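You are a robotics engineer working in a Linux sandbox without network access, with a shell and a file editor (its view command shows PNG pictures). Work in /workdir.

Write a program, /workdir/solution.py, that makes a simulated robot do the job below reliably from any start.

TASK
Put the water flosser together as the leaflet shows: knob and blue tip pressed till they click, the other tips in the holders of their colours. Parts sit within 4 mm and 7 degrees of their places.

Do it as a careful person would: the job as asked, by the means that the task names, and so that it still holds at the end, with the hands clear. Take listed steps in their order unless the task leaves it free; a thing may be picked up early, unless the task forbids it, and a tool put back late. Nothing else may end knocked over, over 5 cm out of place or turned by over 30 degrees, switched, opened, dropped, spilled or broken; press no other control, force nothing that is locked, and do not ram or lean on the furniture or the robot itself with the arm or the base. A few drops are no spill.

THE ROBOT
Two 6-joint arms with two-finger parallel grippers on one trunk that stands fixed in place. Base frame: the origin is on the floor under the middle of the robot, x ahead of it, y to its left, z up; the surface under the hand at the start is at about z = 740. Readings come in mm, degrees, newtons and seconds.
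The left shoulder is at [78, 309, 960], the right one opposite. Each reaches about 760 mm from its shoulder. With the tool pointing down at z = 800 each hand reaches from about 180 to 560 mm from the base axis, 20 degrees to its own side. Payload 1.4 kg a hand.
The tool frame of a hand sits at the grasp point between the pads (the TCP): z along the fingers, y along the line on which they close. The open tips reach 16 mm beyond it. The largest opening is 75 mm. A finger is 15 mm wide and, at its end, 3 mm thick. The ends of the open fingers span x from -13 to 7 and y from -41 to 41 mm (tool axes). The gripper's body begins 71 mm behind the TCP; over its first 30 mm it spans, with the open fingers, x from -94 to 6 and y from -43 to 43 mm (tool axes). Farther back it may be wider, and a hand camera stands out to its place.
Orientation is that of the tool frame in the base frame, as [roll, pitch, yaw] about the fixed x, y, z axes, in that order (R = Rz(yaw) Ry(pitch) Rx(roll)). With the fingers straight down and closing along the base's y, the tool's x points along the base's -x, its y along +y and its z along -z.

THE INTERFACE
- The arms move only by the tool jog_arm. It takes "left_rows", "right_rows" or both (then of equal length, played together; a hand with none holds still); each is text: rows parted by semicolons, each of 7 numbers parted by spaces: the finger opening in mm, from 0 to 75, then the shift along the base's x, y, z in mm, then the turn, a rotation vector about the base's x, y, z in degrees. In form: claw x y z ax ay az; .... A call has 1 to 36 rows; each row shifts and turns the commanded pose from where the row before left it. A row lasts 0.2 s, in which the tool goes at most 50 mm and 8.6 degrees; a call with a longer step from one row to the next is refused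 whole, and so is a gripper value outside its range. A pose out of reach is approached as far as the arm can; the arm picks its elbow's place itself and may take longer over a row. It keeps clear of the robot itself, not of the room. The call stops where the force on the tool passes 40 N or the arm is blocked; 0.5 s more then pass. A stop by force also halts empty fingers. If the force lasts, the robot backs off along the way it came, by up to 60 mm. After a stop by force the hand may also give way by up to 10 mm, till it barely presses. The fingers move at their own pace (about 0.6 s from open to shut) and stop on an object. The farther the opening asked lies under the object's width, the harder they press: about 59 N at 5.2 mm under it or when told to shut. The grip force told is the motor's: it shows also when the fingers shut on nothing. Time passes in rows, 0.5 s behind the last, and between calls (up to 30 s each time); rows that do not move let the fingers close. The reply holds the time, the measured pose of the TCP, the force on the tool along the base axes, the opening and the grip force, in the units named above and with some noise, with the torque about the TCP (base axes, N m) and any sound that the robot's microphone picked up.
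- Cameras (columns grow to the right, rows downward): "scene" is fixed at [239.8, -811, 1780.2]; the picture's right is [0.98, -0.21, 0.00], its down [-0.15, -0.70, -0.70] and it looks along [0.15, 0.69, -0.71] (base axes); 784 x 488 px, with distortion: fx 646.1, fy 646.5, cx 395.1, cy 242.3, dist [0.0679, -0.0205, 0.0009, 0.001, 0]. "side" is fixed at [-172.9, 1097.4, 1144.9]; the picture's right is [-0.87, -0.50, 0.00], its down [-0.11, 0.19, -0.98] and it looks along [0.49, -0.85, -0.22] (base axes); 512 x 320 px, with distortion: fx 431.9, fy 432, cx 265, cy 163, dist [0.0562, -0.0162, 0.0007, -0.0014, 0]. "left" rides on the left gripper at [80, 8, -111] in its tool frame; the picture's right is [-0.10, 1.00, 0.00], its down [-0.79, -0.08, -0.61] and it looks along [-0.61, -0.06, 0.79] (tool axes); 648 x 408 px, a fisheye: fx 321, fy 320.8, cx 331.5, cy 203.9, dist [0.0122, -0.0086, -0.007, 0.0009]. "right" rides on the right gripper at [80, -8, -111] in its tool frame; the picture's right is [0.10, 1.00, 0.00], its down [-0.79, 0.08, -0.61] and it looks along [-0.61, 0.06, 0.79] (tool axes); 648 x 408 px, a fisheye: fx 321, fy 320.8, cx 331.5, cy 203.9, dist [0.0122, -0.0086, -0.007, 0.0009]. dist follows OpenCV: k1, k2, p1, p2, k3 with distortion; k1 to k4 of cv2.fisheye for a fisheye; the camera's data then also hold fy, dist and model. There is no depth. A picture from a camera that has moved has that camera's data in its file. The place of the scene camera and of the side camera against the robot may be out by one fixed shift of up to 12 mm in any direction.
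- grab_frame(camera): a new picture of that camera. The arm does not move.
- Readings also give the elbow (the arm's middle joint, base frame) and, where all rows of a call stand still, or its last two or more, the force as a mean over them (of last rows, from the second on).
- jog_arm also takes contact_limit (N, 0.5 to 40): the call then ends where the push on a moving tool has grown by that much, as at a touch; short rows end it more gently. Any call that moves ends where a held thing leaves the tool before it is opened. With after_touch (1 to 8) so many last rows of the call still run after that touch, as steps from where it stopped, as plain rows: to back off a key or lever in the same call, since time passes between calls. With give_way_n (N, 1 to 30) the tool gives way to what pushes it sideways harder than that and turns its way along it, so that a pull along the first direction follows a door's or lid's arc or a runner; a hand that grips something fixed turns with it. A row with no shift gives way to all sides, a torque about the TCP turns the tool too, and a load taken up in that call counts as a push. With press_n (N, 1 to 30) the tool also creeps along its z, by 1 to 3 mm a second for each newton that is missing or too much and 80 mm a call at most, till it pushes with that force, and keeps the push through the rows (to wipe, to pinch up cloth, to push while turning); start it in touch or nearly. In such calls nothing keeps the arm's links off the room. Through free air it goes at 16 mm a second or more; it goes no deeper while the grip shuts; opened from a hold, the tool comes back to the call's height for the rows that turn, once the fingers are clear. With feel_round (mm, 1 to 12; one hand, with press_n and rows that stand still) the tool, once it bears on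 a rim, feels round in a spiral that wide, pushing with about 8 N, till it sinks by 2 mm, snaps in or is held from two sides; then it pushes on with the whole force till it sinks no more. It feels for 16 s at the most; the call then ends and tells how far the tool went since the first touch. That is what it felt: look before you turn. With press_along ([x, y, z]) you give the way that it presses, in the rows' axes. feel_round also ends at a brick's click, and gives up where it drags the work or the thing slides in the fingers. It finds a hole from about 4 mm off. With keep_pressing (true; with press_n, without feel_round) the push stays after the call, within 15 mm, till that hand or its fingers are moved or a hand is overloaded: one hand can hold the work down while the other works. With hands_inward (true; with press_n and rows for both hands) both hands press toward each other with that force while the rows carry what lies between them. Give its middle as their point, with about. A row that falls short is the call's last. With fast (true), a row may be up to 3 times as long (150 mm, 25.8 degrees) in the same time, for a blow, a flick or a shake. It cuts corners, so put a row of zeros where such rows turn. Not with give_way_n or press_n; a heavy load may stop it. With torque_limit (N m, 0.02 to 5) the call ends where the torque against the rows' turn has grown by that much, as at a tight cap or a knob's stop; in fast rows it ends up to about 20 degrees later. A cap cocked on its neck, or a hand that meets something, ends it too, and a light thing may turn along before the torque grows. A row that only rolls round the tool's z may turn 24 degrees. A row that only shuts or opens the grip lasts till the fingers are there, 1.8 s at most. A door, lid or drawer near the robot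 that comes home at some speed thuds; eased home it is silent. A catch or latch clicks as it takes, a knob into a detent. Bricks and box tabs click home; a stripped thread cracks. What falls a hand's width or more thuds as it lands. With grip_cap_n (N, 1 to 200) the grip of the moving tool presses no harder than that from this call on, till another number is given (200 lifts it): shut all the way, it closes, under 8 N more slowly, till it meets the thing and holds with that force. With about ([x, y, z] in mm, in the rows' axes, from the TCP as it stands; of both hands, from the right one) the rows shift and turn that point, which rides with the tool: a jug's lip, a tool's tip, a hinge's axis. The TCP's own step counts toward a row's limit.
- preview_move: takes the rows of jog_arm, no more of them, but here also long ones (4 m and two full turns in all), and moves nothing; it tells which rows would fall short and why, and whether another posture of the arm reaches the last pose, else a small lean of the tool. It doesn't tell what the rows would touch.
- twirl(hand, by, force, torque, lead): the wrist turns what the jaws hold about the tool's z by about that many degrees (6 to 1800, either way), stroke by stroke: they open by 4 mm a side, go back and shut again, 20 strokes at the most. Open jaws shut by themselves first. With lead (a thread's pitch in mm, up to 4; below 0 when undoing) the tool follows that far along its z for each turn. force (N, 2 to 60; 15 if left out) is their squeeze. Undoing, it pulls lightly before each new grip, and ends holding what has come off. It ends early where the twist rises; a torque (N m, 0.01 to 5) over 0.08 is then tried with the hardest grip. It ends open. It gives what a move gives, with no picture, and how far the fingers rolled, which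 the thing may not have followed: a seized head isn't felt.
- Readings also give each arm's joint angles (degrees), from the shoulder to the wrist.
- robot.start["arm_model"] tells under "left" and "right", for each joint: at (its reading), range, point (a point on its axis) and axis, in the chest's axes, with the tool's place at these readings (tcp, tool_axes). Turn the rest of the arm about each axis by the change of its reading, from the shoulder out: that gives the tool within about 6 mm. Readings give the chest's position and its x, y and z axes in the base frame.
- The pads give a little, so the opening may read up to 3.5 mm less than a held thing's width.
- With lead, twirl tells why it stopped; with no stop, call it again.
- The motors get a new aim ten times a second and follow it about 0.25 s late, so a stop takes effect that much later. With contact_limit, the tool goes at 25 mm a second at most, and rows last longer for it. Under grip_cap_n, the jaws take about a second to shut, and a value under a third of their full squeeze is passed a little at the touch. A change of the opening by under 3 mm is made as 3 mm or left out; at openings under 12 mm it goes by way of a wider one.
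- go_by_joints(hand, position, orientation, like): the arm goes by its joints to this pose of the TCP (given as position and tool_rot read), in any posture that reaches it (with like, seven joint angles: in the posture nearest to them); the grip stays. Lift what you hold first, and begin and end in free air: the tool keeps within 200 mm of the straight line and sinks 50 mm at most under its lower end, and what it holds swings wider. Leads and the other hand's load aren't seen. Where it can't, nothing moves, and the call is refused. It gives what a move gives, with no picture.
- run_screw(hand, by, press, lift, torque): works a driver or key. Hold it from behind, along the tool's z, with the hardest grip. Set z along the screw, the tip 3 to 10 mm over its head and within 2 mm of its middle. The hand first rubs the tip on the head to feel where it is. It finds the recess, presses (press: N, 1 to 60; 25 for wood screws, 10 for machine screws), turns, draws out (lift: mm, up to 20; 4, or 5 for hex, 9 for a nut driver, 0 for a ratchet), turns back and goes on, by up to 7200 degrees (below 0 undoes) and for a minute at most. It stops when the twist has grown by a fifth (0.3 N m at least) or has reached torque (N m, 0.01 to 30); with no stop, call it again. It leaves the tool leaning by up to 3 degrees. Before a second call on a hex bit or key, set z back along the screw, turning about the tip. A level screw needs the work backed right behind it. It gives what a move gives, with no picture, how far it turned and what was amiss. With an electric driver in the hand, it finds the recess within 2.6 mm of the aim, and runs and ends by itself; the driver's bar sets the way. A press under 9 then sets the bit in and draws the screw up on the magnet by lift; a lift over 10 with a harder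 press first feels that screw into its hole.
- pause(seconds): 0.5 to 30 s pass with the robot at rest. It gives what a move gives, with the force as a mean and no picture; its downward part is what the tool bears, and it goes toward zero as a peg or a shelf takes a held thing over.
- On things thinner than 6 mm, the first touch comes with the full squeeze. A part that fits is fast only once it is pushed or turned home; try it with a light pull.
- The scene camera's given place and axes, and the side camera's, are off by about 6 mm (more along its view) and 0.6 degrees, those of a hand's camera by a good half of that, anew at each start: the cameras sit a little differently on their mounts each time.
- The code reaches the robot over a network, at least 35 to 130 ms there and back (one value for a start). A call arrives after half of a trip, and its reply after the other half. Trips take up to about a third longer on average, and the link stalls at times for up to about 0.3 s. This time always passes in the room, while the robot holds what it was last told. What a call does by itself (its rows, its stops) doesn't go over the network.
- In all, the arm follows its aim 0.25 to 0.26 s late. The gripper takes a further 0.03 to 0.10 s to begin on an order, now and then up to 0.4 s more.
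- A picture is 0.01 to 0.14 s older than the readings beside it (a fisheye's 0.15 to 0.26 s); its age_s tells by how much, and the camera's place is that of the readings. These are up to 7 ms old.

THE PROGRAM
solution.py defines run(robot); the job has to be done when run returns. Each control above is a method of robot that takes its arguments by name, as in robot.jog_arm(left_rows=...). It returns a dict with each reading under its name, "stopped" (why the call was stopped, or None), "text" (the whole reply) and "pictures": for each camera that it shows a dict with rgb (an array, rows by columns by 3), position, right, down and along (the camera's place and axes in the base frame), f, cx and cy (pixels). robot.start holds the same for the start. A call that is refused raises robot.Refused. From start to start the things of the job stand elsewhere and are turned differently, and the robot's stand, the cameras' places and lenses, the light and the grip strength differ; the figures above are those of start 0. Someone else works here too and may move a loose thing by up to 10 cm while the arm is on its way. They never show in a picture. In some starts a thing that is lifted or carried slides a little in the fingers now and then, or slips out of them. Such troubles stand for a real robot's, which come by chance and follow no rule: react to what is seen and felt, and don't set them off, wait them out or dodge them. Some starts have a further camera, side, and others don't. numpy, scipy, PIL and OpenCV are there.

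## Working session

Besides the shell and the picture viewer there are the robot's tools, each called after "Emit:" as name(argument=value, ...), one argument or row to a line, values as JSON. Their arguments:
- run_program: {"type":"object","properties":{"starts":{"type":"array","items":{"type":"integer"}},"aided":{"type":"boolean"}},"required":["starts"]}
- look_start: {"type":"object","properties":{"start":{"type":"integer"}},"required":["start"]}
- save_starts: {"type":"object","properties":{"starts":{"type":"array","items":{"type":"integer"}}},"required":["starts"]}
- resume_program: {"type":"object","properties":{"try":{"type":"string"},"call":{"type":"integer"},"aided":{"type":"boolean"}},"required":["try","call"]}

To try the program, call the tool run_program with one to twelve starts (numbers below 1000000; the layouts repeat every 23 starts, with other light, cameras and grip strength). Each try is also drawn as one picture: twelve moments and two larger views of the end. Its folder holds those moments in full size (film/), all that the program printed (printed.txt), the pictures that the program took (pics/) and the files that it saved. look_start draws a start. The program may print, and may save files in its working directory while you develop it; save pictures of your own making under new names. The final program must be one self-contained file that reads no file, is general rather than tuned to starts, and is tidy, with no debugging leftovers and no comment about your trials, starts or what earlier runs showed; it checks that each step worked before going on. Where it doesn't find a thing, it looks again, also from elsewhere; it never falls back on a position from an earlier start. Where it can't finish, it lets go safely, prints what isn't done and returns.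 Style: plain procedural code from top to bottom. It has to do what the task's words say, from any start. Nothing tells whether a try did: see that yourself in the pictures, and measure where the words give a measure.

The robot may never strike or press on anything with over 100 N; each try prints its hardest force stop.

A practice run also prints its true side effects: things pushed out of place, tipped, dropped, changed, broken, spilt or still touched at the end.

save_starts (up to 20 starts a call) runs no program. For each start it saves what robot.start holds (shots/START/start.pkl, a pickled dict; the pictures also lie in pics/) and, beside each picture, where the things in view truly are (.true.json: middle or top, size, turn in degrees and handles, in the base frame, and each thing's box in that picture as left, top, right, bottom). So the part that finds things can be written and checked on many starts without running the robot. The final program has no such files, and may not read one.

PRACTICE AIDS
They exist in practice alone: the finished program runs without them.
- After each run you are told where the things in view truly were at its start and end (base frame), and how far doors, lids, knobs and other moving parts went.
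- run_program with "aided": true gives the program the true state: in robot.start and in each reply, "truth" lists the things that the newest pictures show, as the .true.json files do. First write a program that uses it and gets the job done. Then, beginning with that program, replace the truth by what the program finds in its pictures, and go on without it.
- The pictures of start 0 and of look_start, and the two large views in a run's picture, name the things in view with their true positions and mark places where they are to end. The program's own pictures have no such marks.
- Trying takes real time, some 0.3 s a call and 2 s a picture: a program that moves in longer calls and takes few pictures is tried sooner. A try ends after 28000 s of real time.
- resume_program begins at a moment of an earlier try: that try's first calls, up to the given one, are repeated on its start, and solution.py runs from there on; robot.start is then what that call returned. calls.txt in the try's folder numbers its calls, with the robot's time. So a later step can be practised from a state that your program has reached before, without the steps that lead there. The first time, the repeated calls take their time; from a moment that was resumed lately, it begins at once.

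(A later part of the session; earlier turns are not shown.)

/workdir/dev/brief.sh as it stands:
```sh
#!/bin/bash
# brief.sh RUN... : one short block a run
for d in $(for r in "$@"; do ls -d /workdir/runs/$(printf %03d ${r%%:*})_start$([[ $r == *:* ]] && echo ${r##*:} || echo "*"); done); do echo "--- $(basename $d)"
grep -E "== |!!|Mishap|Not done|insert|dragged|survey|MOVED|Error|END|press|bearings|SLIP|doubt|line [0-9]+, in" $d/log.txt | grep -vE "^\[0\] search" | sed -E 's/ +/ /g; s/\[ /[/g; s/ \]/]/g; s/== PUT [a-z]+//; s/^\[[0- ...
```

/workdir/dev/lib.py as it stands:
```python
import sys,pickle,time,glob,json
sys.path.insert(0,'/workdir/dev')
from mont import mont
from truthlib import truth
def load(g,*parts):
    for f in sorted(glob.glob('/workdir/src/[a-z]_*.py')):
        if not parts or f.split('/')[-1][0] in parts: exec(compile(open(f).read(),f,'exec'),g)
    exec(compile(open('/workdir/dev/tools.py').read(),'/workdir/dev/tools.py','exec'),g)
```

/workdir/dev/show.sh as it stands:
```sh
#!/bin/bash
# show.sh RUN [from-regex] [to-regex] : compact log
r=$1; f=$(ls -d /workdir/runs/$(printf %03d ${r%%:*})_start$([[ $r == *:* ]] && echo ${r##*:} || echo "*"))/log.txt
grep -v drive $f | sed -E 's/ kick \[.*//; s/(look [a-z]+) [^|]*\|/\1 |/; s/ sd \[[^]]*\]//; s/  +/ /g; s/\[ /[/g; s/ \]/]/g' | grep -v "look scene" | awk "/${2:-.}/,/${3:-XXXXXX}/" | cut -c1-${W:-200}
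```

Emit:
run_program(
  starts=[130,131,132,133,134,135,136,137,138,139,140,141],
)

```text
start 130: the program ran to its end; ended at 463 s after 220 calls; force stops 0; side effects: none; picture: runs/025_start130/film.png
truly, at the start (base frame, mm): flosser base middle [521.0, -64.0, 774.0], turned 169.0 degrees; flosser tank middle [491.0, 99.0, 792.0], turned 158.0 degrees; flosser tank lid middle [283.0, -16.0, 752.0], turned -80.0 degrees; flosser wand middle [484.0, 308.0, 799.0], turned -119.0 degrees; pink flosser tip middle [358.0, 260.0, 792.0], turned -69.0 degrees; yellow flosser tip middle [310.0, 386.0, 792.0], turned -69.0 degrees; green flosser tip middle [342.0, 302.0, 792.0], turned -69.0 degrees; pressure knob middle [257.0, -85.0, 748.0], turned -30.0 degrees; blue flosser tip middle [326.0, 344.0, 792.0], turned -69.0 degrees; tip block middle [335.0, 324.0, 750.0], turned -69.0 degrees
truly, at the end (base frame, mm): flosser base middle [444.0, 8.0, 774.0], turned -50.0 degrees; flosser tank middle [490.0, 158.0, 769.0], turned 178.0 degrees; flosser tank lid middle [283.0, -16.0, 752.0], turned -80.0 degrees; flosser wand middle [484.0, 308.0, 799.0], turned -119.0 degrees; pink flosser tip middle [358.0, 260.0, 792.0], turned -69.0 degrees; yellow flosser tip middle [310.0, 386.0, 792.0], turned -69.0 degrees; green flosser tip middle [342.0, 302.0, 792.0], turned -69.0 degrees; pressure knob middle [451.0, -59.0, 792.0], turned -45.0 degrees; blue flosser tip middle [326.0, 344.0, 792.0], turned -69.0 degrees; tip block middle [335.0, 324.0, 750.0], turned -69.0 degrees
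Not done: tank, lid, wand, blue, green, yellow, pink

start 131: the program ran to its end; ended at 643 s after 407 calls; force stops 0; side effects: none; picture: runs/025_start131/film.png
truly, at the start (base frame, mm): flosser base middle [493.0, 4.0, 774.0], turned 95.0 degrees; flosser tank middle [347.0, -200.0, 792.0], turned 103.0 degrees; flosser tank lid middle [364.0, 123.0, 752.0], turned 23.0 degrees; flosser wand middle [637.0, 267.0, 799.0], turned -86.0 degrees; pink flosser tip middle [385.0, 305.0, 792.0], turned -112.0 degrees; yellow flosser tip middle [436.0, 430.0, 792.0], turned -112.0 degrees; green flosser tip middle [402.0, 346.0, 792.0], turned -112.0 degrees; pressure knob middle [598.0, 104.0, 748.0], turned -104.0 degrees; blue flosser tip middle [419.0, 388.0, 792.0], turned -112.0 degrees; tip block middle [412.0, 366.0, 750.0], turned -112.0 degrees
truly, at the end (base frame, mm): flosser base middle [455.0, -43.0, 774.0], turned -72.0 degrees; flosser tank middle [492.0, -86.0, 836.0], turned 126.0 degrees; flosser tank lid middle [490.0, -88.0, 898.0], turned -2.0 degrees; flosser wand middle [460.0, 13.0, 843.0], turned -115.0 degrees; pink flosser tip middle [396.0, 16.0, 831.0], turned -174.0 degrees; yellow flosser tip middle [407.0, -19.0, 831.0], turned -156.0 degrees; green flosser tip middle [417.0, -54.0, 831.0], turned -114.0 degrees; pressure knob middle [436.0, -107.0, 792.0], turned -108.0 degrees; blue flosser tip middle [458.0, 14.0, 935.0], turned -133.0 degrees; tip block middle [412.0, 367.0, 750.0], turned -112.0 degrees
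The flosser is put together.

start 132: the program ran to its end; ended at 528 s after 377 calls; force stops 0; side effects: none; picture: runs/025_start132/film.png
truly, at the start (base frame, mm): flosser base middle [591.0, 93.0, 774.0], turned -93.0 degrees; flosser tank middle [755.0, 154.0, 792.0], turned 112.0 degrees; flosser tank lid middle [518.0, -167.0, 752.0], turned -53.0 degrees; flosser wand middle [571.0, 235.0, 799.0], turned -87.0 degrees; pink flosser tip middle [471.0, 257.0, 792.0], turned -102.0 degrees; yellow flosser tip middle [500.0, 389.0, 792.0], turned -102.0 degrees; green flosser tip middle [480.0, 301.0, 792.0], turned -102.0 degrees; pressure knob middle [484.0, -3.0, 748.0], turned -74.0 degrees; blue flosser tip middle [490.0, 345.0, 792.0], turned -102.0 degrees; tip block middle [487.0, 323.0, 750.0], turned -102.0 degrees
truly, at the end (base frame, mm): flosser base middle [522.0, 96.0, 774.0], turned -39.0 degrees; flosser tank middle [577.0, 80.0, 836.0], turned 87.0 degrees; flosser tank lid middle [577.0, 80.0, 894.0], turned -29.0 degrees; flosser wand middle [496.0, 146.0, 843.0], turned -96.0 degrees; pink flosser tip middle [441.0, 114.0, 831.0], turned -142.0 degrees; yellow flosser tip middle [469.0, 91.0, 831.0], turned -123.0 degrees; green flosser tip middle [497.0, 68.0, 831.0], turned -111.0 degrees; pressure knob middle [541.0, 32.0, 792.0], turned -71.0 degrees; blue flosser tip middle [494.0, 147.0, 935.0], turned -117.0 degrees; tip block middle [488.0, 323.0, 750.0], turned -103.0 degrees
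The flosser is put together.

start 133: the program ran to its end; ended at 555 s after 424 calls; force stops 0; side effects: none; picture: runs/025_start133/film.png
truly, at the start (base frame, mm): flosser base middle [510.0, 74.0, 774.0], turned 178.0 degrees; flosser tank middle [626.0, -266.0, 792.0], turned 58.0 degrees; flosser tank lid middle [579.0, -99.0, 752.0], turned -85.0 degrees; flosser wand middle [664.0, 32.0, 799.0], turned -161.0 degrees; pink flosser tip middle [542.0, 251.0, 792.0], turned -78.0 degrees; yellow flosser tip middle [513.0, 382.0, 792.0], turned -78.0 degrees; green flosser tip middle [532.0, 295.0, 792.0], turned -78.0 degrees; pressure knob middle [385.0, -114.0, 748.0], turned -123.0 degrees; blue flosser tip middle [522.0, 338.0, 792.0], turned -78.0 degrees; tip block middle [529.0, 317.0, 750.0], turned -78.0 degrees
truly, at the end (base frame, mm): flosser base middle [438.0, 125.0, 774.0], turned 177.0 degrees; flosser tank middle [385.0, 106.0, 836.0], turned 109.0 degrees; flosser tank lid middle [385.0, 106.0, 894.0], turned -57.0 degrees; flosser wand middle [489.0, 101.0, 843.0], turned -160.0 degrees; pink flosser tip middle [510.0, 160.0, 831.0], turned -99.0 degrees; yellow flosser tip middle [474.0, 161.0, 831.0], turned -92.0 degrees; green flosser tip middle [438.0, 164.0, 831.0], turned -122.0 degrees; pressure knob middle [385.0, 166.0, 792.0], turned -120.0 degrees; blue flosser tip middle [487.0, 101.0, 935.0], turned -111.0 degrees; tip block middle [530.0, 317.0, 750.0], turned -77.0 degrees
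The flosser is put together.

start 134: the program ran to its end; ended at 600 s after 419 calls; force stops 0; side effects: none; picture: runs/025_start134/film.png
truly, at the start (base frame, mm): flosser base middle [616.0, 0.0, 774.0], turned 115.0 degrees; flosser tank middle [457.0, -35.0, 792.0], turned -120.0 degrees; flosser tank lid middle [383.0, 105.0, 752.0], turned -160.0 degrees; flosser wand middle [431.0, 491.0, 799.0], turned -149.0 degrees; pink flosser tip middle [417.0, 237.0, 792.0], turned -113.0 degrees; yellow flosser tip middle [469.0, 361.0, 792.0], turned -113.0 degrees; green flosser tip middle [434.0, 278.0, 792.0], turned -113.0 degrees; pressure knob middle [546.0, 253.0, 748.0], turned -121.0 degrees; blue flosser tip middle [452.0, 319.0, 792.0], turned -113.0 degrees; tip block middle [445.0, 298.0, 750.0], turned -113.0 degrees
truly, at the end (base frame, mm): flosser base middle [532.0, 101.0, 774.0], turned -55.0 degrees; flosser tank middle [580.0, 71.0, 836.0], turned -113.0 degrees; flosser tank lid middle [579.0, 71.0, 894.0], turned -155.0 degrees; flosser wand middle [520.0, 157.0, 843.0], turned 162.0 degrees; pink flosser tip middle [458.0, 139.0, 831.0], turned -127.0 degrees; yellow flosser tip middle [479.0, 110.0, 831.0], turned -139.0 degrees; green flosser tip middle [499.0, 80.0, 831.0], turned -92.0 degrees; pressure knob middle [532.0, 34.0, 792.0], turned -165.0 degrees; blue flosser tip middle [519.0, 157.0, 935.0], turned -109.0 degrees; tip block middle [446.0, 298.0, 750.0], turned -113.0 degrees
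The flosser is put together.

start 135: the program ran to its end; ended at 480 s after 362 calls; force stops 0; side effects: none; picture: runs/025_start135/film.png
truly, at the start (base frame, mm): flosser base middle [569.0, 129.0, 774.0], turned -91.0 degrees; flosser tank middle [532.0, -126.0, 792.0], turned -47.0 degrees; flosser tank lid middle [520.0, -241.0, 752.0], turned 72.0 degrees; flosser wand middle [387.0, 45.0, 799.0], turned -126.0 degrees; pink flosser tip middle [388.0, 136.0, 792.0], turned -99.0 degrees; yellow flosser tip middle [411.0, 269.0, 792.0], turned -99.0 degrees; green flosser tip middle [396.0, 180.0, 792.0], turned -99.0 degrees; pressure knob middle [385.0, -119.0, 748.0], turned -169.0 degrees; blue flosser tip middle [403.0, 224.0, 792.0], turned -99.0 degrees; tip block middle [401.0, 202.0, 750.0], turned -99.0 degrees
truly, at the end (base frame, mm): flosser base middle [569.0, 129.0, 774.0], turned -91.0 degrees; flosser tank middle [591.0, 77.0, 836.0], turned -27.0 degrees; flosser tank lid middle [591.0, 78.0, 894.0], turned 95.0 degrees; flosser wand middle [592.0, 180.0, 843.0], turned -103.0 degrees; pink flosser tip middle [532.0, 203.0, 831.0], turned -135.0 degrees; yellow flosser tip middle [531.0, 167.0, 831.0], turned -146.0 degrees; green flosser tip middle [530.0, 130.0, 831.0], turned -109.0 degrees; pressure knob middle [530.0, 75.0, 792.0], turned -140.0 degrees; blue flosser tip middle [590.0, 181.0, 935.0], turned -97.0 degrees; tip block middle [401.0, 201.0, 750.0], turned -100.0 degrees
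The flosser is put together.

start 136: the program ran to its end; ended at 518 s after 363 calls; force stops 0; side effects: none; picture: runs/025_start136/film.png
truly, at the start (base frame, mm): flosser base middle [558.0, 144.0, 774.0], turned 179.0 degrees; flosser tank middle [489.0, -23.0, 792.0], turned 178.0 degrees; flosser tank lid middle [341.0, 117.0, 752.0], turned 140.0 degrees; flosser wand middle [587.0, -60.0, 799.0], turned 131.0 degrees; pink flosser tip middle [436.0, 270.0, 792.0], turned -87.0 degrees; yellow flosser tip middle [429.0, 405.0, 792.0], turned -87.0 degrees; green flosser tip middle [433.0, 315.0, 792.0], turned -87.0 degrees; pressure knob middle [332.0, -77.0, 748.0], turned 33.0 degrees; blue flosser tip middle [431.0, 360.0, 792.0], turned -87.0 degrees; tip block middle [434.0, 337.0, 750.0], turned -87.0 degrees
truly, at the end (base frame, mm): flosser base middle [557.0, 127.0, 774.0], turned -64.0 degrees; flosser tank middle [599.0, 90.0, 836.0], turned -169.0 degrees; flosser tank lid middle [599.0, 89.0, 894.0], turned 119.0 degrees; flosser wand middle [553.0, 183.0, 843.0], turned 159.0 degrees; pink flosser tip middle [489.0, 176.0, 831.0], turned -118.0 degrees; yellow flosser tip middle [506.0, 144.0, 831.0], turned -131.0 degrees; green flosser tip middle [520.0, 111.0, 831.0], turned -100.0 degrees; pressure knob middle [547.0, 61.0, 792.0], turned 68.0 degrees; blue flosser tip middle [552.0, 183.0, 935.0], turned -94.0 degrees; tip block middle [434.0, 336.0, 750.0], turned -87.0 degrees
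The flosser is put together.

start 137: the program ran to its end; ended at 786 s after 561 calls; force stops 0; side effects: none; picture: runs/025_start137/film.png
truly, at the start (base frame, mm): flosser base middle [532.0, 123.0, 774.0], turned -166.0 degrees; flosser tank middle [592.0, -138.0, 792.0], turned -163.0 degrees; flosser tank lid middle [361.0, -59.0, 752.0], turned -110.0 degrees; flosser wand middle [428.0, 320.0, 799.0], turned -36.0 degrees; pink flosser tip middle [522.0, 286.0, 792.0], turned -104.0 degrees; yellow flosser tip middle [555.0, 417.0, 792.0], turned -104.0 degrees; green flosser tip middle [533.0, 330.0, 792.0], turned -104.0 degrees; pressure knob middle [447.0, -203.0, 748.0], turned -171.0 degrees; blue flosser tip middle [544.0, 373.0, 792.0], turned -104.0 degrees; tip block middle [541.0, 351.0, 750.0], turned -104.0 degrees
truly, at the end (base frame, mm): flosser base middle [478.0, 77.0, 774.0], turned -74.0 degrees; flosser tank middle [513.0, 33.0, 836.0], turned -131.0 degrees; flosser tank lid middle [512.0, 34.0, 894.0], turned -88.0 degrees; flosser wand middle [485.0, 133.0, 843.0], turned -68.0 degrees; pink flosser tip middle [421.0, 138.0, 831.0], turned -146.0 degrees; yellow flosser tip middle [430.0, 103.0, 831.0], turned -153.0 degrees; green flosser tip middle [440.0, 67.0, 831.0], turned -110.0 degrees; pressure knob middle [456.0, 14.0, 792.0], turned -125.0 degrees; blue flosser tip middle [484.0, 134.0, 935.0], turned -116.0 degrees; tip block middle [539.0, 351.0, 750.0], turned -104.0 degrees
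The flosser is put together.

start 138: the program ran to its end; ended at 544 s after 385 calls; force stops 0; side effects: none; picture: runs/025_start138/film.png
truly, at the start (base frame, mm): flosser base middle [337.0, 338.0, 774.0], turned 83.0 degrees; flosser tank middle [441.0, 100.0, 792.0], turned 16.0 degrees; flosser tank lid middle [470.0, -248.0, 752.0], turned -35.0 degrees; flosser wand middle [641.0, 210.0, 799.0], turned 132.0 degrees; pink flosser tip middle [465.0, 267.0, 792.0], turned -121.0 degrees; yellow flosser tip middle [535.0, 383.0, 792.0], turned -121.0 degrees; green flosser tip middle [489.0, 306.0, 792.0], turned -121.0 degrees; pressure knob middle [570.0, 151.0, 748.0], turned 141.0 degrees; blue flosser tip middle [512.0, 344.0, 792.0], turned -121.0 degrees; tip block middle [502.0, 324.0, 750.0], turned -121.0 degrees
truly, at the end (base frame, mm): flosser base middle [329.0, 142.0, 774.0], turned 95.0 degrees; flosser tank middle [303.0, 193.0, 836.0], turned 72.0 degrees; flosser tank lid middle [303.0, 193.0, 894.0], turned 24.0 degrees; flosser wand middle [312.0, 89.0, 843.0], turned 103.0 degrees; pink flosser tip middle [373.0, 76.0, 831.0], turned -152.0 degrees; yellow flosser tip middle [370.0, 112.0, 831.0], turned -171.0 degrees; green flosser tip middle [365.0, 146.0, 831.0], turned -110.0 degrees; pressure knob middle [362.0, 200.0, 792.0], turned -177.0 degrees; blue flosser tip middle [311.0, 90.0, 935.0], turned -133.0 degrees; tip block middle [502.0, 322.0, 750.0], turned -121.0 degrees
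The flosser is put together.

start 139: the program ran to its end; ended at 605 s after 408 calls; force stops 0; side effects: none; picture: runs/025_start139/film.png
truly, at the start (base frame, mm): flosser base middle [659.0, -39.0, 774.0], turned 89.0 degrees; flosser tank middle [438.0, -6.0, 792.0], turned 150.0 degrees; flosser tank lid middle [572.0, 136.0, 752.0], turned 51.0 degrees; flosser wand middle [664.0, 273.0, 799.0], turned 74.0 degrees; pink flosser tip middle [445.0, 331.0, 792.0], turned -80.0 degrees; yellow flosser tip middle [421.0, 464.0, 792.0], turned -80.0 degrees; green flosser tip middle [437.0, 375.0, 792.0], turned -80.0 degrees; pressure knob middle [600.0, 217.0, 748.0], turned 66.0 degrees; blue flosser tip middle [429.0, 419.0, 792.0], turned -80.0 degrees; tip block middle [435.0, 397.0, 750.0], turned -80.0 degrees
truly, at the end (base frame, mm): flosser base middle [470.0, 7.0, 774.0], turned -86.0 degrees; flosser tank middle [495.0, -43.0, 836.0], turned 164.0 degrees; flosser tank lid middle [495.0, -43.0, 894.0], turned 37.0 degrees; flosser wand middle [489.0, 60.0, 843.0], turned 43.0 degrees; pink flosser tip middle [427.0, 77.0, 831.0], turned -140.0 degrees; yellow flosser tip middle [429.0, 42.0, 831.0], turned -154.0 degrees; green flosser tip middle [431.0, 5.0, 831.0], turned -122.0 degrees; pressure knob middle [436.0, -51.0, 792.0], turned 69.0 degrees; blue flosser tip middle [487.0, 61.0, 935.0], turned -128.0 degrees; tip block middle [435.0, 397.0, 750.0], turned -80.0 degrees
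The flosser is put together.

start 140: the program ran to its end; ended at 551 s after 379 calls; force stops 0; side effects: none; picture: runs/025_start140/film.png
truly, at the start (base frame, mm): flosser base middle [598.0, -21.0, 774.0], turned 149.0 degrees; flosser tank middle [661.0, -194.0, 792.0], turned 68.0 degrees; flosser tank lid middle [423.0, -157.0, 752.0], turned 52.0 degrees; flosser wand middle [641.0, 350.0, 799.0], turned -122.0 degrees; pink flosser tip middle [511.0, 137.0, 792.0], turned -66.0 degrees; yellow flosser tip middle [457.0, 261.0, 792.0], turned -66.0 degrees; green flosser tip middle [493.0, 179.0, 792.0], turned -66.0 degrees; pressure knob middle [369.0, 44.0, 748.0], turned 27.0 degrees; blue flosser tip middle [475.0, 220.0, 792.0], turned -66.0 degrees; tip block middle [486.0, 200.0, 750.0], turned -66.0 degrees
truly, at the end (base frame, mm): flosser base middle [498.0, -44.0, 774.0], turned -44.0 degrees; flosser tank middle [551.0, -64.0, 836.0], turned 78.0 degrees; flosser tank lid middle [551.0, -63.0, 894.0], turned 57.0 degrees; flosser wand middle [476.0, 9.0, 843.0], turned -157.0 degrees; pink flosser tip middle [419.0, -20.0, 831.0], turned -135.0 degrees; yellow flosser tip middle [445.0, -45.0, 831.0], turned -116.0 degrees; green flosser tip middle [470.0, -70.0, 831.0], turned -116.0 degrees; pressure knob middle [512.0, -109.0, 792.0], turned 2.0 degrees; blue flosser tip middle [474.0, 9.0, 935.0], turned -122.0 degrees; tip block middle [486.0, 199.0, 750.0], turned -66.0 degrees
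The flosser is put together.

start 141: the program ran to its end; ended at 550 s after 398 calls; force stops 0; side effects: none; picture: runs/025_start141/film.png
truly, at the start (base frame, mm): flosser base middle [480.0, 22.0, 774.0], turned 111.0 degrees; flosser tank middle [689.0, -224.0, 792.0], turned 134.0 degrees; flosser tank lid middle [402.0, -201.0, 752.0], turned 77.0 degrees; flosser wand middle [545.0, 167.0, 799.0], turned 82.0 degrees; pink flosser tip middle [412.0, 192.0, 792.0], turned -113.0 degrees; yellow flosser tip middle [465.0, 316.0, 792.0], turned -113.0 degrees; green flosser tip middle [430.0, 233.0, 792.0], turned -113.0 degrees; pressure knob middle [633.0, 0.0, 748.0], turned 80.0 degrees; blue flosser tip middle [448.0, 275.0, 792.0], turned -113.0 degrees; tip block middle [440.0, 253.0, 750.0], turned -113.0 degrees
truly, at the end (base frame, mm): flosser base middle [465.0, -6.0, 774.0], turned -8.0 degrees; flosser tank middle [519.0, 8.0, 836.0], turned 156.0 degrees; flosser tank lid middle [519.0, 8.0, 894.0], turned 86.0 degrees; flosser wand middle [416.0, 24.0, 843.0], turned 58.0 degrees; pink flosser tip middle [387.0, -32.0, 831.0], turned -116.0 degrees; yellow flosser tip middle [422.0, -38.0, 831.0], turned -98.0 degrees; green flosser tip middle [457.0, -43.0, 831.0], turned -87.0 degrees; pressure knob middle [514.0, -51.0, 792.0], turned 66.0 degrees; blue flosser tip middle [415.0, 25.0, 935.0], turned -134.0 degrees; tip block middle [441.0, 253.0, 750.0], turned -114.0 degrees
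The flosser is put together.
```

```bash
cd /workdir; W=1700 dev/brief.sh 25
```

```text
--- 025_start130
[8] ROUND['knob', 'tank', 'lid', 'wand', 'blue', 'green', 'yellow', 'pink'] [8] base R50/20: 1.9 [26] dragged [458. -75.4 -85.1] no; [26] knob R 4/20: 4.1 ins <snap> pr6 OK; [63] tank R55/30: 1.3 [77] !! jog_arm stopped in row 8 (right hand): the held thing left the tool [] Mishap: the tank slipped out of the right hand [78] bearings [0. -0. 0. -0. -0. -0.1] [82] search tank True (([490.5, 171.5, 740.]), 0) MOVED 192 [82] survey no; [82] tank R55/40: 1.5 Mishap: the tank was not where it had been [95] survey no; [95] tank L55/40: 1.6 Mishap: the tank was not where it had been [106] survey no; [106] tank L75/40: 2.4 Mishap: the tank was not where it had been [117] survey no; [117] tank L75/40: 2.7 Mishap: the tank was not where it had been [128] survey no; [128] tank R75/40: 2.9 Mishap: the tank was not where it had been [141] survey no; [141] tank R75/50: 2.9 Mishap: the tank was not where it had been [154] survey no; [154] base R50/20: 1.1 [172] dragged [447.4 9.1 -49.5] no; [172] tank L55/20: 2.1 Mishap: the fingers missed the tank [188] tank L55/20: 2.5 Mishap: the tank was not where it had been [203] ROUND['tank', 'lid', 'wand', 'blue', 'green', 'yellow', 'pink'] [211] ROUND['tank', 'lid', 'wand', 'blue', 'green', 'yellow', 'pink'] [219] ROUND['tank', 'lid', 'wand', 'blue', 'green', 'yellow', 'pink'] Not done: tank, lid, wand, blue, green, yellow, pink [220] END real 701 s 

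--- 025_start131
[8] ROUND['knob', 'tank', 'lid', 'wand', 'blue', 'green', 'yellow', 'pink'] [8] base R50/30: 2.0 [26] dragged [481.9 -21.3 -161.4] no; [26] base R50/30: 1.7 Mishap: the base was not where it had been [38] search base True [38] survey no; [38] base R50/30: 2.2 [57] dragged [462.6 -41.5 -72.5] no; [57] knob L 4/30: 5.6 ins <snap> pr5 OK; [98] tank R55/20: 1.2 [114] SLIP tank right [1.1 0.5 -2.9] agree 111 132 ins OK; [132] lid R14/30: 3.0 [168] SLIP lid right [3.3 2.2 -0.] agree 69 86 ins pr3 OK; [185] wand L62/30: 1.2 [215] SLIP wand left [4. -3.3 -3.6] agree 100 108 ins OK; [239] blue L42/30: 4.4 ins <snap> pr6 OK; [285] green L42/20: 3.8 ins OK; [318] yellow L42/30: 4.4 ins OK; [353] pink L42/30: 4.2 ins OK; [406] ROUND[] [407] END real 925 s 

--- 025_start132
[8] ROUND['knob', 'tank', 'lid', 'wand', 'blue', 'green', 'yellow', 'pink'] [12] survey [12] base L50/30: 1.4 [29] dragged [573.8 77.7 -43.8] no; [29] base L50/20: 1.0 [46] dragged [529.8 97.2 -39.8] no; [46] knob R 4/30: 6.1 ins <snap> pr7 OK; [101] tank L75/60: 3.6 [115] SLIP tank left [9.6 -0.3 -4.7] agree 112 146 [117] SLIP tank left [-4.2 2.2 3.6] agree 114 172 ins pr2 OK; [138] lid L14/50: 3.9 [153] SLIP lid left [-1.2 0.7 0.8] agree 55 62 [156] SLIP lid left [-2.8 1.5 -0.2] agree 73 88 ins pr1 OK; [174] wand L62/20: 1.2 ins OK; [218] blue L42/30: 3.9 ins <snap> pr7 OK; [264] green L42/30: 3.6 ins OK; [301] yellow L42/40: 3.9 ins OK; [336] pink L42/30: 3.6 ins OK; [376] ROUND[] [377] END real 872 s 

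--- 025_start133
[8] ROUND['knob', 'tank', 'lid', 'wand', 'blue', 'green', 'yellow', 'pink'] [8] base L50/30: 2.4 Mishap: the base was not where it had been [17] search base True [17] survey no; [17] knob L 4/20: 4.1 ins <snap> pr5 OK; [66] tank R55/30: 1.3 ins OK; [119] lid R14/30: 3.0 ins pr2 OK; [157] tank R75/30: 2.6 OK; [176] wand L82/50: 2.3 ins OK; [233] blue L42/30: 3.7 ins <snap> pr5 OK; [281] green L42/30: 3.7 ins OK; [321] yellow L42/20: 4.0 ins OK; [368] pink L42/10: 4.3 ins OK; [423] ROUND[] [424] END real 871 s 

--- 025_start134
[8] ROUND['knob', 'tank', 'lid', 'wand', 'blue', 'green', 'yellow', 'pink'] [8] base R50/50: 4.3 [26] dragged [577.2 86.2 31.5] no; [26] base L50/20: 1.6 [45] dragged [523.9 101. -55.1] no; [45] knob L 4/20: 5.1 ins <snap> pr5 OK; [99] tank L55/30: 1.3 ins OK; [141] lid L14/30: 3.3 [157] SLIP lid left [-1.2 0.9 1.1] agree 69 87 ins pr2 OK; [192] wand L62/20: 1.2 ins OK; [232] blue L42/30: 4.1 ins <snap> pr6 OK; [281] green L42/20: 3.6 ins OK; [319] yellow L18/50: 4.2 [337] SLIP yellow left [8.2 -3.4 -1.8] agree 38 39 ins OK; [367] pink L42/40: 4.0 ins OK; [418] ROUND[] [419] END real 922 s 

--- 025_start135
[8] ROUND['knob', 'tank', 'lid', 'wand', 'blue', 'green', 'yellow', 'pink'] [8] knob L 4/20: 4.1 ins <snap> pr6 OK; [44] tank L55/40: 1.6 ins pr2 OK; [99] lid R14/50: 3.9 [113] SLIP lid right [-2.3 -0.3 0.] agree 102 106 ins OK; [141] wand L62/30: 1.2 ins OK; [189] blue L42/30: 5.1 ins pr1 <snap> pr6 OK; [240] green L42/30: 3.5 ins OK; [272] yellow L42/40: 4.7 ins OK; [312] pink L42/40: 5.1 ins OK; [361] ROUND[] [362] END real 817 s 

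--- 025_start136
[8] ROUND['knob', 'tank', 'lid', 'wand', 'blue', 'green', 'yellow', 'pink'] [8] base L50/30: 2.5 [20] SLIP base left [0.9 2.5 0.6] agree 486 484 [28] dragged [557.3 141.3 -64.3] no; [28] knob L 4/20: 4.3 ins <snap> pr5 OK; [62] tank L55/30: 1.3 ins OK; [98] lid R14/50: 4.1 [112] SLIP lid right [-1.2 -1.9 -0.] agree 109 127 ins OK; [142] wand L62/40: 1.5 ins OK; [192] blue L42/30: 4.2 ins <snap> pr5 OK; [233] green L42/20: 3.5 ins OK; [271] yellow L42/40: 4.0 ins OK; [312] pink L42/40: 4.1 ins OK; [362] ROUND[] [363] END real 886 s 

--- 025_start137
[8] ROUND['knob', 'tank', 'lid', 'wand', 'blue', 'green', 'yellow', 'pink'] [8] knob L 4/40: 4.3 [24] SLIP knob left [4.1 -1.3 -4.3] agree 18 32 ins pr1 ins pr10 no; [86] base L50/20: 1.9 [104] dragged [477.1 84.8 -74.2] no; [104] knob L 4/20: 3.5 pr10 no; [130] knob R 4/20: 2.5 [152] !! jog_arm stopped in row 4 (right hand): the arm was blocked [] pr10 no; [158] bearings [0.1 0.1 0. -0. 0.1 0.1] [158] knob L 4/50: 6.2 Mishap: the knob was not where it had been [170] survey no; [170] knob R 4/40: 5.2 [186] SLIP knob right [2.3 3.9 0.8] agree 30 47 ins <snap> pr7 OK; [209] tank R55/30: 1.3 Mishap: the tank was not where it had been [222] search tank True (([578.4, -225.8, 739.6]), 0) MOVED 95 [222] survey no; [222] tank R55/30: 1.3 ins OK; [267] lid L14/30: 3.0 [291] SLIP lid left [-0.8 0.8 0.5] agree 54 59 ins OK; [325] wand L62/20: 1.2 ins OK; [377] blue L42/30: 4.0 ins <snap> pr5 OK; [422] green L42/20: 3.6 ins OK; [462] yellow L18/50: 4.1 ins OK; [515] pink L42/40: 4.1 ins OK; [560] ROUND[] [561] END real 1062 s 

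--- 025_start138
[8] ROUND['knob', 'tank', 'lid', 'wand', 'blue', 'green', 'yellow', 'pink'] [8] knob L 4/30: 4.0 ins <snap> pr5 OK; [48] tank L55/20: 1.2 ins OK; [84] base L50/20: 1.3 [101] dragged [325.2 148.7 95.2] no; [101] lid R14/30: 3.2 ins pr1 OK; [145] wand L62/30: 1.2 ins OK; [177] blue L42/30: 4.2 ins <snap> pr5 OK; [221] green L42/20: 3.8 ins OK; [264] wand R62/60: 3.0 OK; [275] yellow L42/10: 4.9 ins OK; [317] wand R62/60: 2.9 OK; [334] pink L42/ 0: 4.3 ins OK; [384] ROUND[] [385] END real 880 s 

--- 025_start139
[8] ROUND['knob', 'tank', 'lid', 'wand', 'blue', 'green', 'yellow', 'pink'] [8] base R50/60: 6.1 [26] dragged [605.9 -85.8 171.5] no; [26] base R50/40: 3.2 [44] dragged [539.8 -44. -105.1] no; [44] knob L 4/30: 5.9 ins <snap> pr5 OK; [90] tank R55/20: 1.2 ins OK; [152] base L50/30: 1.3 [170] dragged [464.8 0.8 -86.3] no; [170] lid L14/30: 3.0 ins OK; [213] wand L62/40: 1.5 ins OK; [246] blue L42/30: 4.2 ins <snap> pr6 OK; [284] green L42/20: 3.5 ins OK; [323] yellow L42/40: 4.0 ins OK; [369] pink L42/40: 4.1 ins OK; [407] ROUND[] [408] END real 950 s 

--- 025_start140
[8] ROUND['knob', 'tank', 'lid', 'wand', 'blue', 'green', 'yellow', 'pink'] [8] base R50/50: 3.3 [26] dragged [602.6 -22. -141.4] no; [26] base R50/50: 4.7 [44] dragged [502. -42.5 -43.4] no; [44] knob R 4/20: 3.9 ins <snap> pr6 OK; [84] tank R55/40: 1.5 ins pr2 OK; [119] lid R14/30: 3.0 ins OK; [160] wand L62/30: 1.2 ins OK; [206] blue L42/30: 4.8 ins <snap> pr5 OK; [254] green L42/30: 4.1 ins OK; [288] yellow L42/30: 4.1 ins OK; [330] pink L42/30: 4.2 ins OK; [378] ROUND[] [379] END real 915 s 

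--- 025_start141
[8] ROUND['knob', 'tank', 'lid', 'wand', 'blue', 'green', 'yellow', 'pink'] [8] base R50/20: 1.8 [19] SLIP base right [0. -0.1 2.1] agree 279 278 [27] dragged [458.4 -19. -8.6] no; [27] knob R 4/40: 5.9 ins <snap> pr6 OK; [76] tank R55/40: 1.6 ins OK; [128] lid R14/30: 3.0 [144] SLIP lid right [-1.7 -0.8 0.6] agree 80 104 ins OK; [165] wand L62/20: 1.2 ins OK; [209] blue L42/30: 3.9 ins <snap> pr6 OK; [253] green L42/30: 4.3 ins OK; [307] yellow L42/30: 4.6 ins OK; [343] pink L42/30: 3.8 ins OK; [397] ROUND[] [398] END real 880 s 
```

View /workdir/runs/025_start130/film.png

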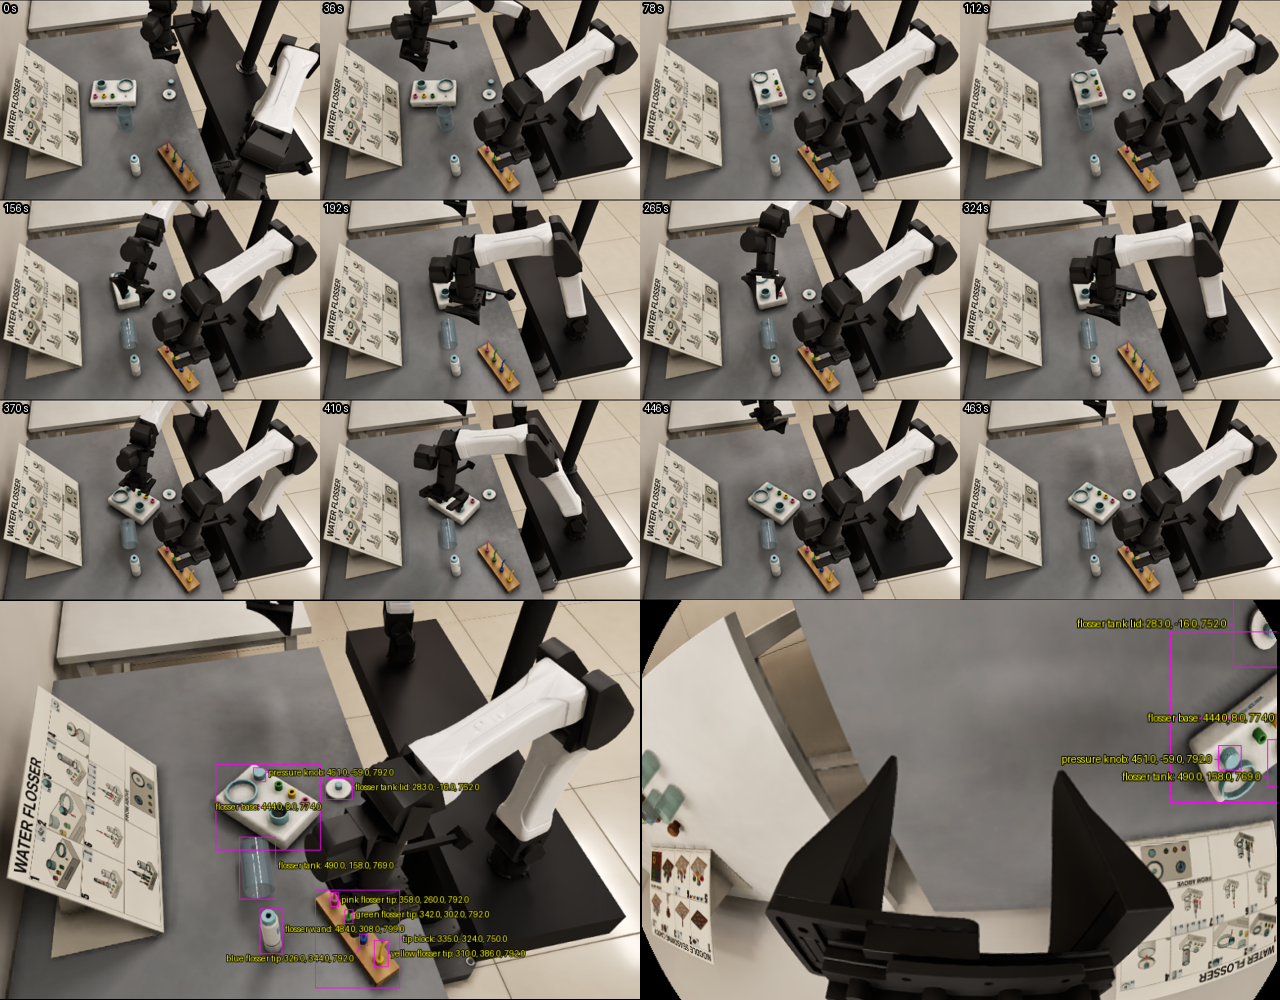

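```bash
cd /workdir; W=210 dev/show.sh 25:131 '^\[150\]' '^\[186\]'; grep "ROUND" runs/025_start131/log.txt | cut -c1-300
```

```text
[150] look right | at [2.7 -0.2 74.7] lean 0.7 | in tool [7.4 0.1 30.4] axis [-28.3 -0.4 -49.8]
[153] look right | at [2.8 -0.2 32.] lean 2.9 | in tool [6.7 0.2 31.3] axis [-28.1 -0.5 -50.]
[156] look right | at [3.5 -1. 17.5] lean 1.5 | in tool [6.7 0.2 31.4] axis [-27.9 -0.6 -50.]
[167] home [-2.7 1.3 -3.5] calls 11 res [0.1 -0.1 1.9]
[168] SLIP lid right [3.3 2.2 -0.] agree 69 86
[168] look right | at [6.7 5.4 13.6] lean 14.1 | in tool [1.3 1.1 36.7] axis [-16.1 -2.1 -55.]
[171] home [-5.9 -5. 0.4] calls 3 res [0.2 -0. 1.5]
[172] look right | at [1.7 1.1 15.3] lean 14.4 | in tool [0.5 1.2 37.4] axis [-15.7 -2.4 -55.1]
[174] home [-0.9 -0.8 -1.3] calls 2 res [0.2 0.1 0.8]
[175] look right | at [1. 0.2 15.] lean 14.4 | in tool [0.6 1.2 37.3] axis [-15.5 -2.4 -55.1]
[175] insert, gap 7.0
[177] look right | at [-0.3 -0.8 4.3] lean 13.0 | in tool [0.6 1.2 37.2] axis [-15.5 -2.4 -55.1]
[180] press calls 3 at [-0.7 -1. 3.3] F [-2.5, -1.0, 10.6] [-0.17, -0.14, 0.02]
[182] claw (31.0,) 31.0 0.0
[184] look right | at [-0.6 0.1 1.4] lean 3.0
[185] == STEP lid True
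[185] == TAKE wand L62/30: 1.2 
[188] look left | in tool [69.5 0.9 200.9] axis [-28.9 -0.1 -49.5]
[191] look left | in tool [35.8 1. 142.6] axis [-29.3 -0.1 -49.3]
[193] look left | in tool [27.1 1.5 103.5] axis [-28.3 -0.2 -49.8]
[195] look left | in tool [28.4 0.6 73.3] axis [-28.3 -0.2 -49.8]
[201] home [2.9 0.3 1.1] calls 6 res [0. 0.2 -0.5]
[202] look left | in tool [31.3 -3.1 72.1] axis [-28.4 0.6 -49.7]
[205] home [0.1 -2.3 0.7] calls 3 res [0.4 -0.3 -0.4]
[206] look left | in tool [31.7 0.9 72.2] axis [-28.5 -0.3 -49.7]
[207] claw (0, 200) 29.2 51.0
[208] look left | at [179.1 252.6 -44.7] lean 1.8 | in tool [30.3 0.5 72.9] axis [-27.3 -0.6 -50.4]
[210] look left | at [179.7 252.5 -4.1] lean 1.3 | in tool [31.6 0.6 72.3] axis [-28.2 -0.7 -49.9]
[210] == PUT wand
[212] look left | at [1.5 1.4 90.4] lean 0.1 | in tool [31.7 0.6 72.4] axis [-28.2 -0.7 -49.9]
[215] SLIP wand left [4. -3.3 -3.6] agree 100 108
[215] look left | at [3.8 -4.4 46.7] lean 2.6 | in tool [31.6 0.4 74.3] axis [-28. -0.6 -50.]
[218] look left | at [3.3 -3.3 37.3] lean 1.1 | in tool [32. 0.6 73.4] axis [-28.3 -0.6 -49.8]
[230] home [-1.8 2.3 -7.3] calls 12 res [0.1 0.8 -0.4]
[231] look left | at [1.1 -0.7 29.3] lean 0.1 | in tool [32. 0.5 73.5] axis [-28.3 -0.6 -49.8]
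[231] insert, gap 5.3
[234] look left | at [-0.2 -0.1 -0.5] lean 1.2 | in tool [31.9 0.5 73.6] axis [-28.3 -0.5 -49.8]
[234] press calls 0 at [-0.2 -0.1 -0.5] F [-1.5, 3.1, 6.6] [0.05, 0.05, -0.02]
[236] claw (45.0,) 45.0 0.0
[238] look left | at [-0. -0.3 0.5] lean 1.1
[239] == STEP wand True
[239] == TAKE blue L42/30: 4.4 
[241] look left | in tool [55.5 -4.2 187.] axis [-28.3 0.3 -49.8]
[244] look left | in tool [18. -1.4 124.] axis [-28. -0.1 -50.]
[246] look left | in tool [22. 0.9 86.9] axis [-28.6 -0.2 -49.6]
[248] look left | in tool [21.7 0.3 54.7] axis [-28.5 0. -49.7]
[249] claw (0, 200) 3.8 50.6
[250] look left | at [-38. 374.7 -143.2] lean 0.5 | in tool [23.7 -0.1 55.1] axis [-28.4 -0.4 -49.8]
[252] look left | at [-35.5 374.7 -101.6] lean 1.2 | in tool [23.4 -0.3 55.5] axis [-27.8 0. -50.1]
[252] == PUT blue
[254] look left | at [-0. -0.6 75.5] lean 0.4 | in tool [23.1 -0.4 55.8] axis [-27.4 0.1 -50.3]
[257] look left | at [0.7 -0.7 34.3] lean 2.5 | in tool [23.6 -0.3 55.] axis [-27.6 0.1 -50.2]
[260] look left | at [1.1 -1.3 23.7] lean 0.9 | in tool [23.7 -0.3 54.7] axis [-27.7 0.1 -50.2]
[265] home [-0.5 0.9 -3.7] calls 5 res [-0.1 0.2 -1.9]
[266] look left | at [0.1 -1.4 17.6] lean 0.2 | in tool [23.8 -0.3 54.7] axis [-27.8 0.1 -50.1]
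[271] home [0.5 0.9 2.4] calls 5 res [-0.4 0.1 -2.]
[272] look left | at [0.3 -0.7 17.9] lean 0.2 | in tool [23.8 -0.3 54.7] axis [-27.9 0.2 -50.1]
[272] insert, gap 3.9
[274] look left | at [3.1 -2.8 8.7] lean 0.5 | in tool [23.7 -0.3 54.8] axis [-27.8 0.1 -50.1]
[280] !! jog_arm None ['heard: snap']
[280] press calls 6 at [2. -2.3 -2.2] F [-2.4, 2.1, 15.7] [-0.08, -0.07, 0.0]
[282] claw (19.8,) 19.8 0.1
[284] look left | at [0.3 -0. 0.] lean 0.7
[285] == STEP blue True
[285] == TAKE green L42/20: 3.8 
[287] look left | in tool [37.9 -2.8 195.6] axis [-19.6 0.3 -53.8]
[290] look left | in tool [14.5 -1.8 129.] axis [-19.3 0.1 -53.9]
[292] look left | in tool [12.6 -1.9 90.7] axis [-19.6 0.1 -53.8]
[294] look left | in tool [13.7 0.4 56.1] axis [-19.9 0.1 -53.7]
[295] claw (0, 200) 3.8 50.7
[296] look left | at [-14.4 399.5 -39.2] lean 1.1 | in tool [14. 0. 56.] axis [-19.9 -0.9 -53.7]
[298] look left | at [-14.1 399.4 1.4] lean 0.5 | in tool [13.7 -0.2 56.2] axis [-19.4 -0.3 -53.9]
[298] == PUT green
[300] look left | at [-5.2 -4.4 77.] lean 0.3 | in tool [13.6 -0.2 56.3] axis [-19.1 -0.3 -54.]
[303] look left | at [3.2 -4.6 35.8] lean 2.4 | in tool [13.6 -0.2 56.3] axis [-19. -0.4 -54.1]
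[306] look left | at [3.5 -2.1 21.1] lean 1.1 | in tool [13.6 -0.2 56.2] axis [-18.9 -0.3 -54.1]
[309] home [-2.1 0.7 -1.1] calls 3 res [0.5 -0.5 1.7]
[310] look left | at [1.5 -1.9 21.1] lean 1.0 | in tool [13.6 -0.2 56.2] axis [-18.8 -0.3 -54.1]
[310] insert, gap 7.1
[313] look left | at [-0.3 0. -0.2] lean 0.4 | in tool [13.6 -0.2 56.2] axis [-18.8 -0.3 -54.1]
[313] press calls 0 at [-0.3 0. -0.2] F [-1.8, 0.6, 7.7] [0.02, 0.05, 0.02]
[315] claw (19.8,) 19.8 0.1
[317] look left | at [-0.3 0.2 -1.3] lean 0.7
[318] == STEP green True
[318] == TAKE yellow L42/30: 4.4 
[320] look left | in tool [55.3 0.7 188.3] axis [-28.4 0. -49.7]
[323] look left | in tool [20.8 0.1 126.2] axis [-28.5 0.1 -49.7]
[325] look left | in tool [20.3 0. 86.7] axis [-28.5 -0.3 -49.7]
[327] look left | in tool [20.8 -0.1 55.3] axis [-28.5 -0.2 -49.7]
[328] claw (0, 200) 3.8 50.8
[329] look left | at [31. 449.4 -39.5] lean 0.3 | in tool [22.5 -0.3 54.8] axis [-28.7 -0.2 -49.6]
[331] look left | at [33. 449.5 1.1] lean 1.1 | in tool [22.2 -0.4 55.1] axis [-28.2 -0.1 -49.9]
[331] == PUT yellow
[333] nudged green left [0.2 3.4 0.1] agree 31 30
[333] look left | at [0.6 -6.1 82.7] lean 1.2 | in tool [22. -0.4 55.3] axis [-27.9 -0. -50.]
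[336] look left | at [4.9 -5.5 36.2] lean 3.1 | in tool [22.3 -0.4 54.8] axis [-28. 0. -50.]
[339] look left | at [-1.3 -0.3 18.6] lean 0.7 | in tool [22.1 -0.4 54.9] axis [-27.8 0. -50.1]
[344] home [2.9 -1.1 1.4] calls 5 res [0.2 -0.2 0.4]
[345] look left | at [1.7 -0.8 19.7] lean 1.1 | in tool [22.2 -0.4 54.9] axis [-27.9 0. -50.]
[345] insert, gap 5.7
[348] look left | at [0.5 -1. -0.4] lean 0.5 | in tool [22.2 -0.4 54.9] axis [-27.9 -0. -50.]
[348] press calls 0 at [0.5 -1. -0.4] F [0.1, -0.5, 7.4] [0.02, 0.02, -0.06]
[350] claw (19.8,) 19.8 0.1
[352] look left | at [-0.2 0.1 0.1] lean 0.3
[353] == STEP yellow True
[353] == TAKE pink L42/30: 4.2 
[355] look left | in tool [56.4 -0.2 188.3] axis [-28.8 -0.2 -49.6]
[358] look left | in tool [23.4 -1. 126.7] axis [-28.8 0. -49.6]
[360] look left | in tool [22.8 0.1 87.8] axis [-28.9 -0.1 -49.5]
[362] look left | in tool [17.6 1. 54.6] axis [-28.3 -0.4 -49.8]
[364] home [3.1 -0.3 2.6] calls 2 res [-0.4 -0.2 -0.5]
[365] look left | in tool [22.3 -0.3 54.5] axis [-29. -0.1 -49.4]
[366] claw (0, 200) 3.8 51.2
[367] look left | at [-9.7 289.6 -39.1] lean 0.7 | in tool [22.2 -0.1 54.6] axis [-28.8 -0.4 -49.5]
[369] look left | at [-8.4 289.6 0.9] lean 0.5 | in tool [22.1 -0.2 54.7] axis [-28.7 -0.2 -49.6]
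[369] == PUT pink
[371] look left | at [1.3 -3.4 81.] lean 0.8 | in tool [21.7 -0.3 54.9] axis [-28.2 -0.1 -49.9]
[374] look left | at [4.6 -6.5 37.2] lean 3.3 | in tool [21.6 -0.2 54.9] axis [-27.9 -0.1 -50.]
[377] look left | at [-1.3 -0.7 19.2] lean 0.6 | in tool [21.6 -0.2 54.9] axis [-27.9 -0.2 -50.1]
[387] home [3.2 -0.7 0.8] calls 10 res [0. 0.2 0.2]
[388] look left | at [3.2 0.5 19.6] lean 1.4 | in tool [21.6 -0.2 54.9] axis [-27.8 -0.1 -50.1]
[390] home [-1.3 -1.8 0.4] calls 2 res [-0.3 -0. -0.1]
[391] look left | at [1.6 -1.3 20.] lean 1.3 | in tool [21.6 -0.2 54.8] axis [-27.8 -0.1 -50.1]
[391] insert, gap 6.0
[394] look left | at [-0.3 -0.2 -0.1] lean 0.3 | in tool [21.7 -0.2 54.8] axis [-27.8 -0.2 -50.1]
[394] press calls 0 at [-0.3 -0.2 -0.1] F [-1.1, 1.1, 6.5] [0.02, 0.04, -0.02]
[396] claw (19.8,) 19.8 0.1
[398] look left | at [-0.5 0.2 -0.4] lean 0.2
[399] == STEP pink True
[401] fingers left [-0.2 0. 0. -0. 0.1 -0.1]
[401] look left | at [0.1 0.5 -1.4] lean 0.6
[405] fingers right [-0.1 -0.1 -0. 0. 0.1 -0.1]
[405] look right | at [0.3 -0.2 -2.] lean 1.1
[406] == ROUND [] kno[-0.2 -0.2 0.3] tan[0.8 0.3 1.1] lid[-1.9 -0. 2.] wan[0.5 -0.1 -0.7] blu[0.2 0. 0.3] gre[1.7 -0.7 -4.9] yel[1.7 -0.4 -3.5] pin[0.3 0.3 -2.]
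The flosser is put together.
[407] END real 925 s
[8] == ROUND ['knob', 'tank', 'lid', 'wand', 'blue', 'green', 'yellow', 'pink'] 
[406] == ROUND [] kno[-0.2 -0.2  0.3] tan[0.8 0.3 1.1] lid[-1.9 -0.   2. ] wan[ 0.5 -0.1 -0.7] blu[0.2 0.  0.3] gre[ 1.7 -0.7 -4.9] yel[ 1.7 -0.4 -3.5] pin[ 0.3  0.3 -2. ]
```

```bash
cd /workdir/dev; cat det2.py; python det2.py 25:131,lid,156 25:131,lid,168 25:131,lid,177 25:131,lid,184 25:131,lid,185 25:131,lid,401 25:131,lid,405 25:131,lid,406
```

```text
# det2.py RUN:START,name,call .. : enlarged fit details over several runs
from lib import *
load(globals(),'a','b')
ims=[];lab=[]
for a in sys.argv[1:]:
    run,name,n=a.split(','); n=int(n); r,_,st=run.partition(':'); d=glob.glob('/workdir/runs/%03d_start%s'%(int(r),st or '*'))[0]
    log,states,ev=pickle.load(open(d+'/log.pkl','rb')); off=max(s[0] for s in states)-max(i for i,l in enumerate(log) if l[0]=='grab_frame')
    _,cam,s=[x for x in states if x[0]==n][0]
    restore(s[0]); read.update(s[1]); opening.update(s[2]); table_tone.update(s[3])
    v=make_view(log[n-off][2]['pictures'][cam],cam)
    ims.append(detail(v,name,460,25)); lab.append(a)
    T=pose(name);H=relative(name,v['node']); m=match(v,name,T,H@cov@H.T+PICTURE_NOISE); print(a,{k:float(np.round(m[k],2)) for k in ('agree','due','total','support','share','surprise')})
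mont(ims,'/workdir/pics/m.png',cols=4,labels=lab)
25:131,lid,156 {'agree': 69.0, 'due': 123.0, 'total': 165.0, 'support': 0.92, 'share': 0.56, 'surprise': 2.43}
25:131,lid,168 {'agree': 82.0, 'due': 126.0, 'total': 169.0, 'support': 0.89, 'share': 0.65, 'surprise': 2.8}
25:131,lid,177 {'agree': 74.0, 'due': 127.0, 'total': 169.0, 'support': 0.87, 'share': 0.58, 'surprise': 2.87}
25:131,lid,184 {'agree': 64.0, 'due': 122.0, 'total': 122.0, 'support': 0.71, 'share': 0.52, 'surprise': 1.51}
25:131,lid,185 {'agree': 32.0, 'due': 43.0, 'total': 63.0, 'support': 0.89, 'share': 0.73, 'surprise': 1.34}
25:131,lid,401 {'agree': 0.0, 'due': 0.0, 'total': 58.0, 'support': 0.0, 'share': 0.0, 'surprise': 0.0}
25:131,lid,405 {'agree': 38.0, 'due': 49.0, 'total': 85.0, 'support': 0.9, 'share': 0.64, 'surprise': 1.69}
25:131,lid,406 {'agree': 0.0, 'due': 0.0, 'total': 63.0, 'support': 0.0, 'share': 0.0, 'surprise': 0.0}
```

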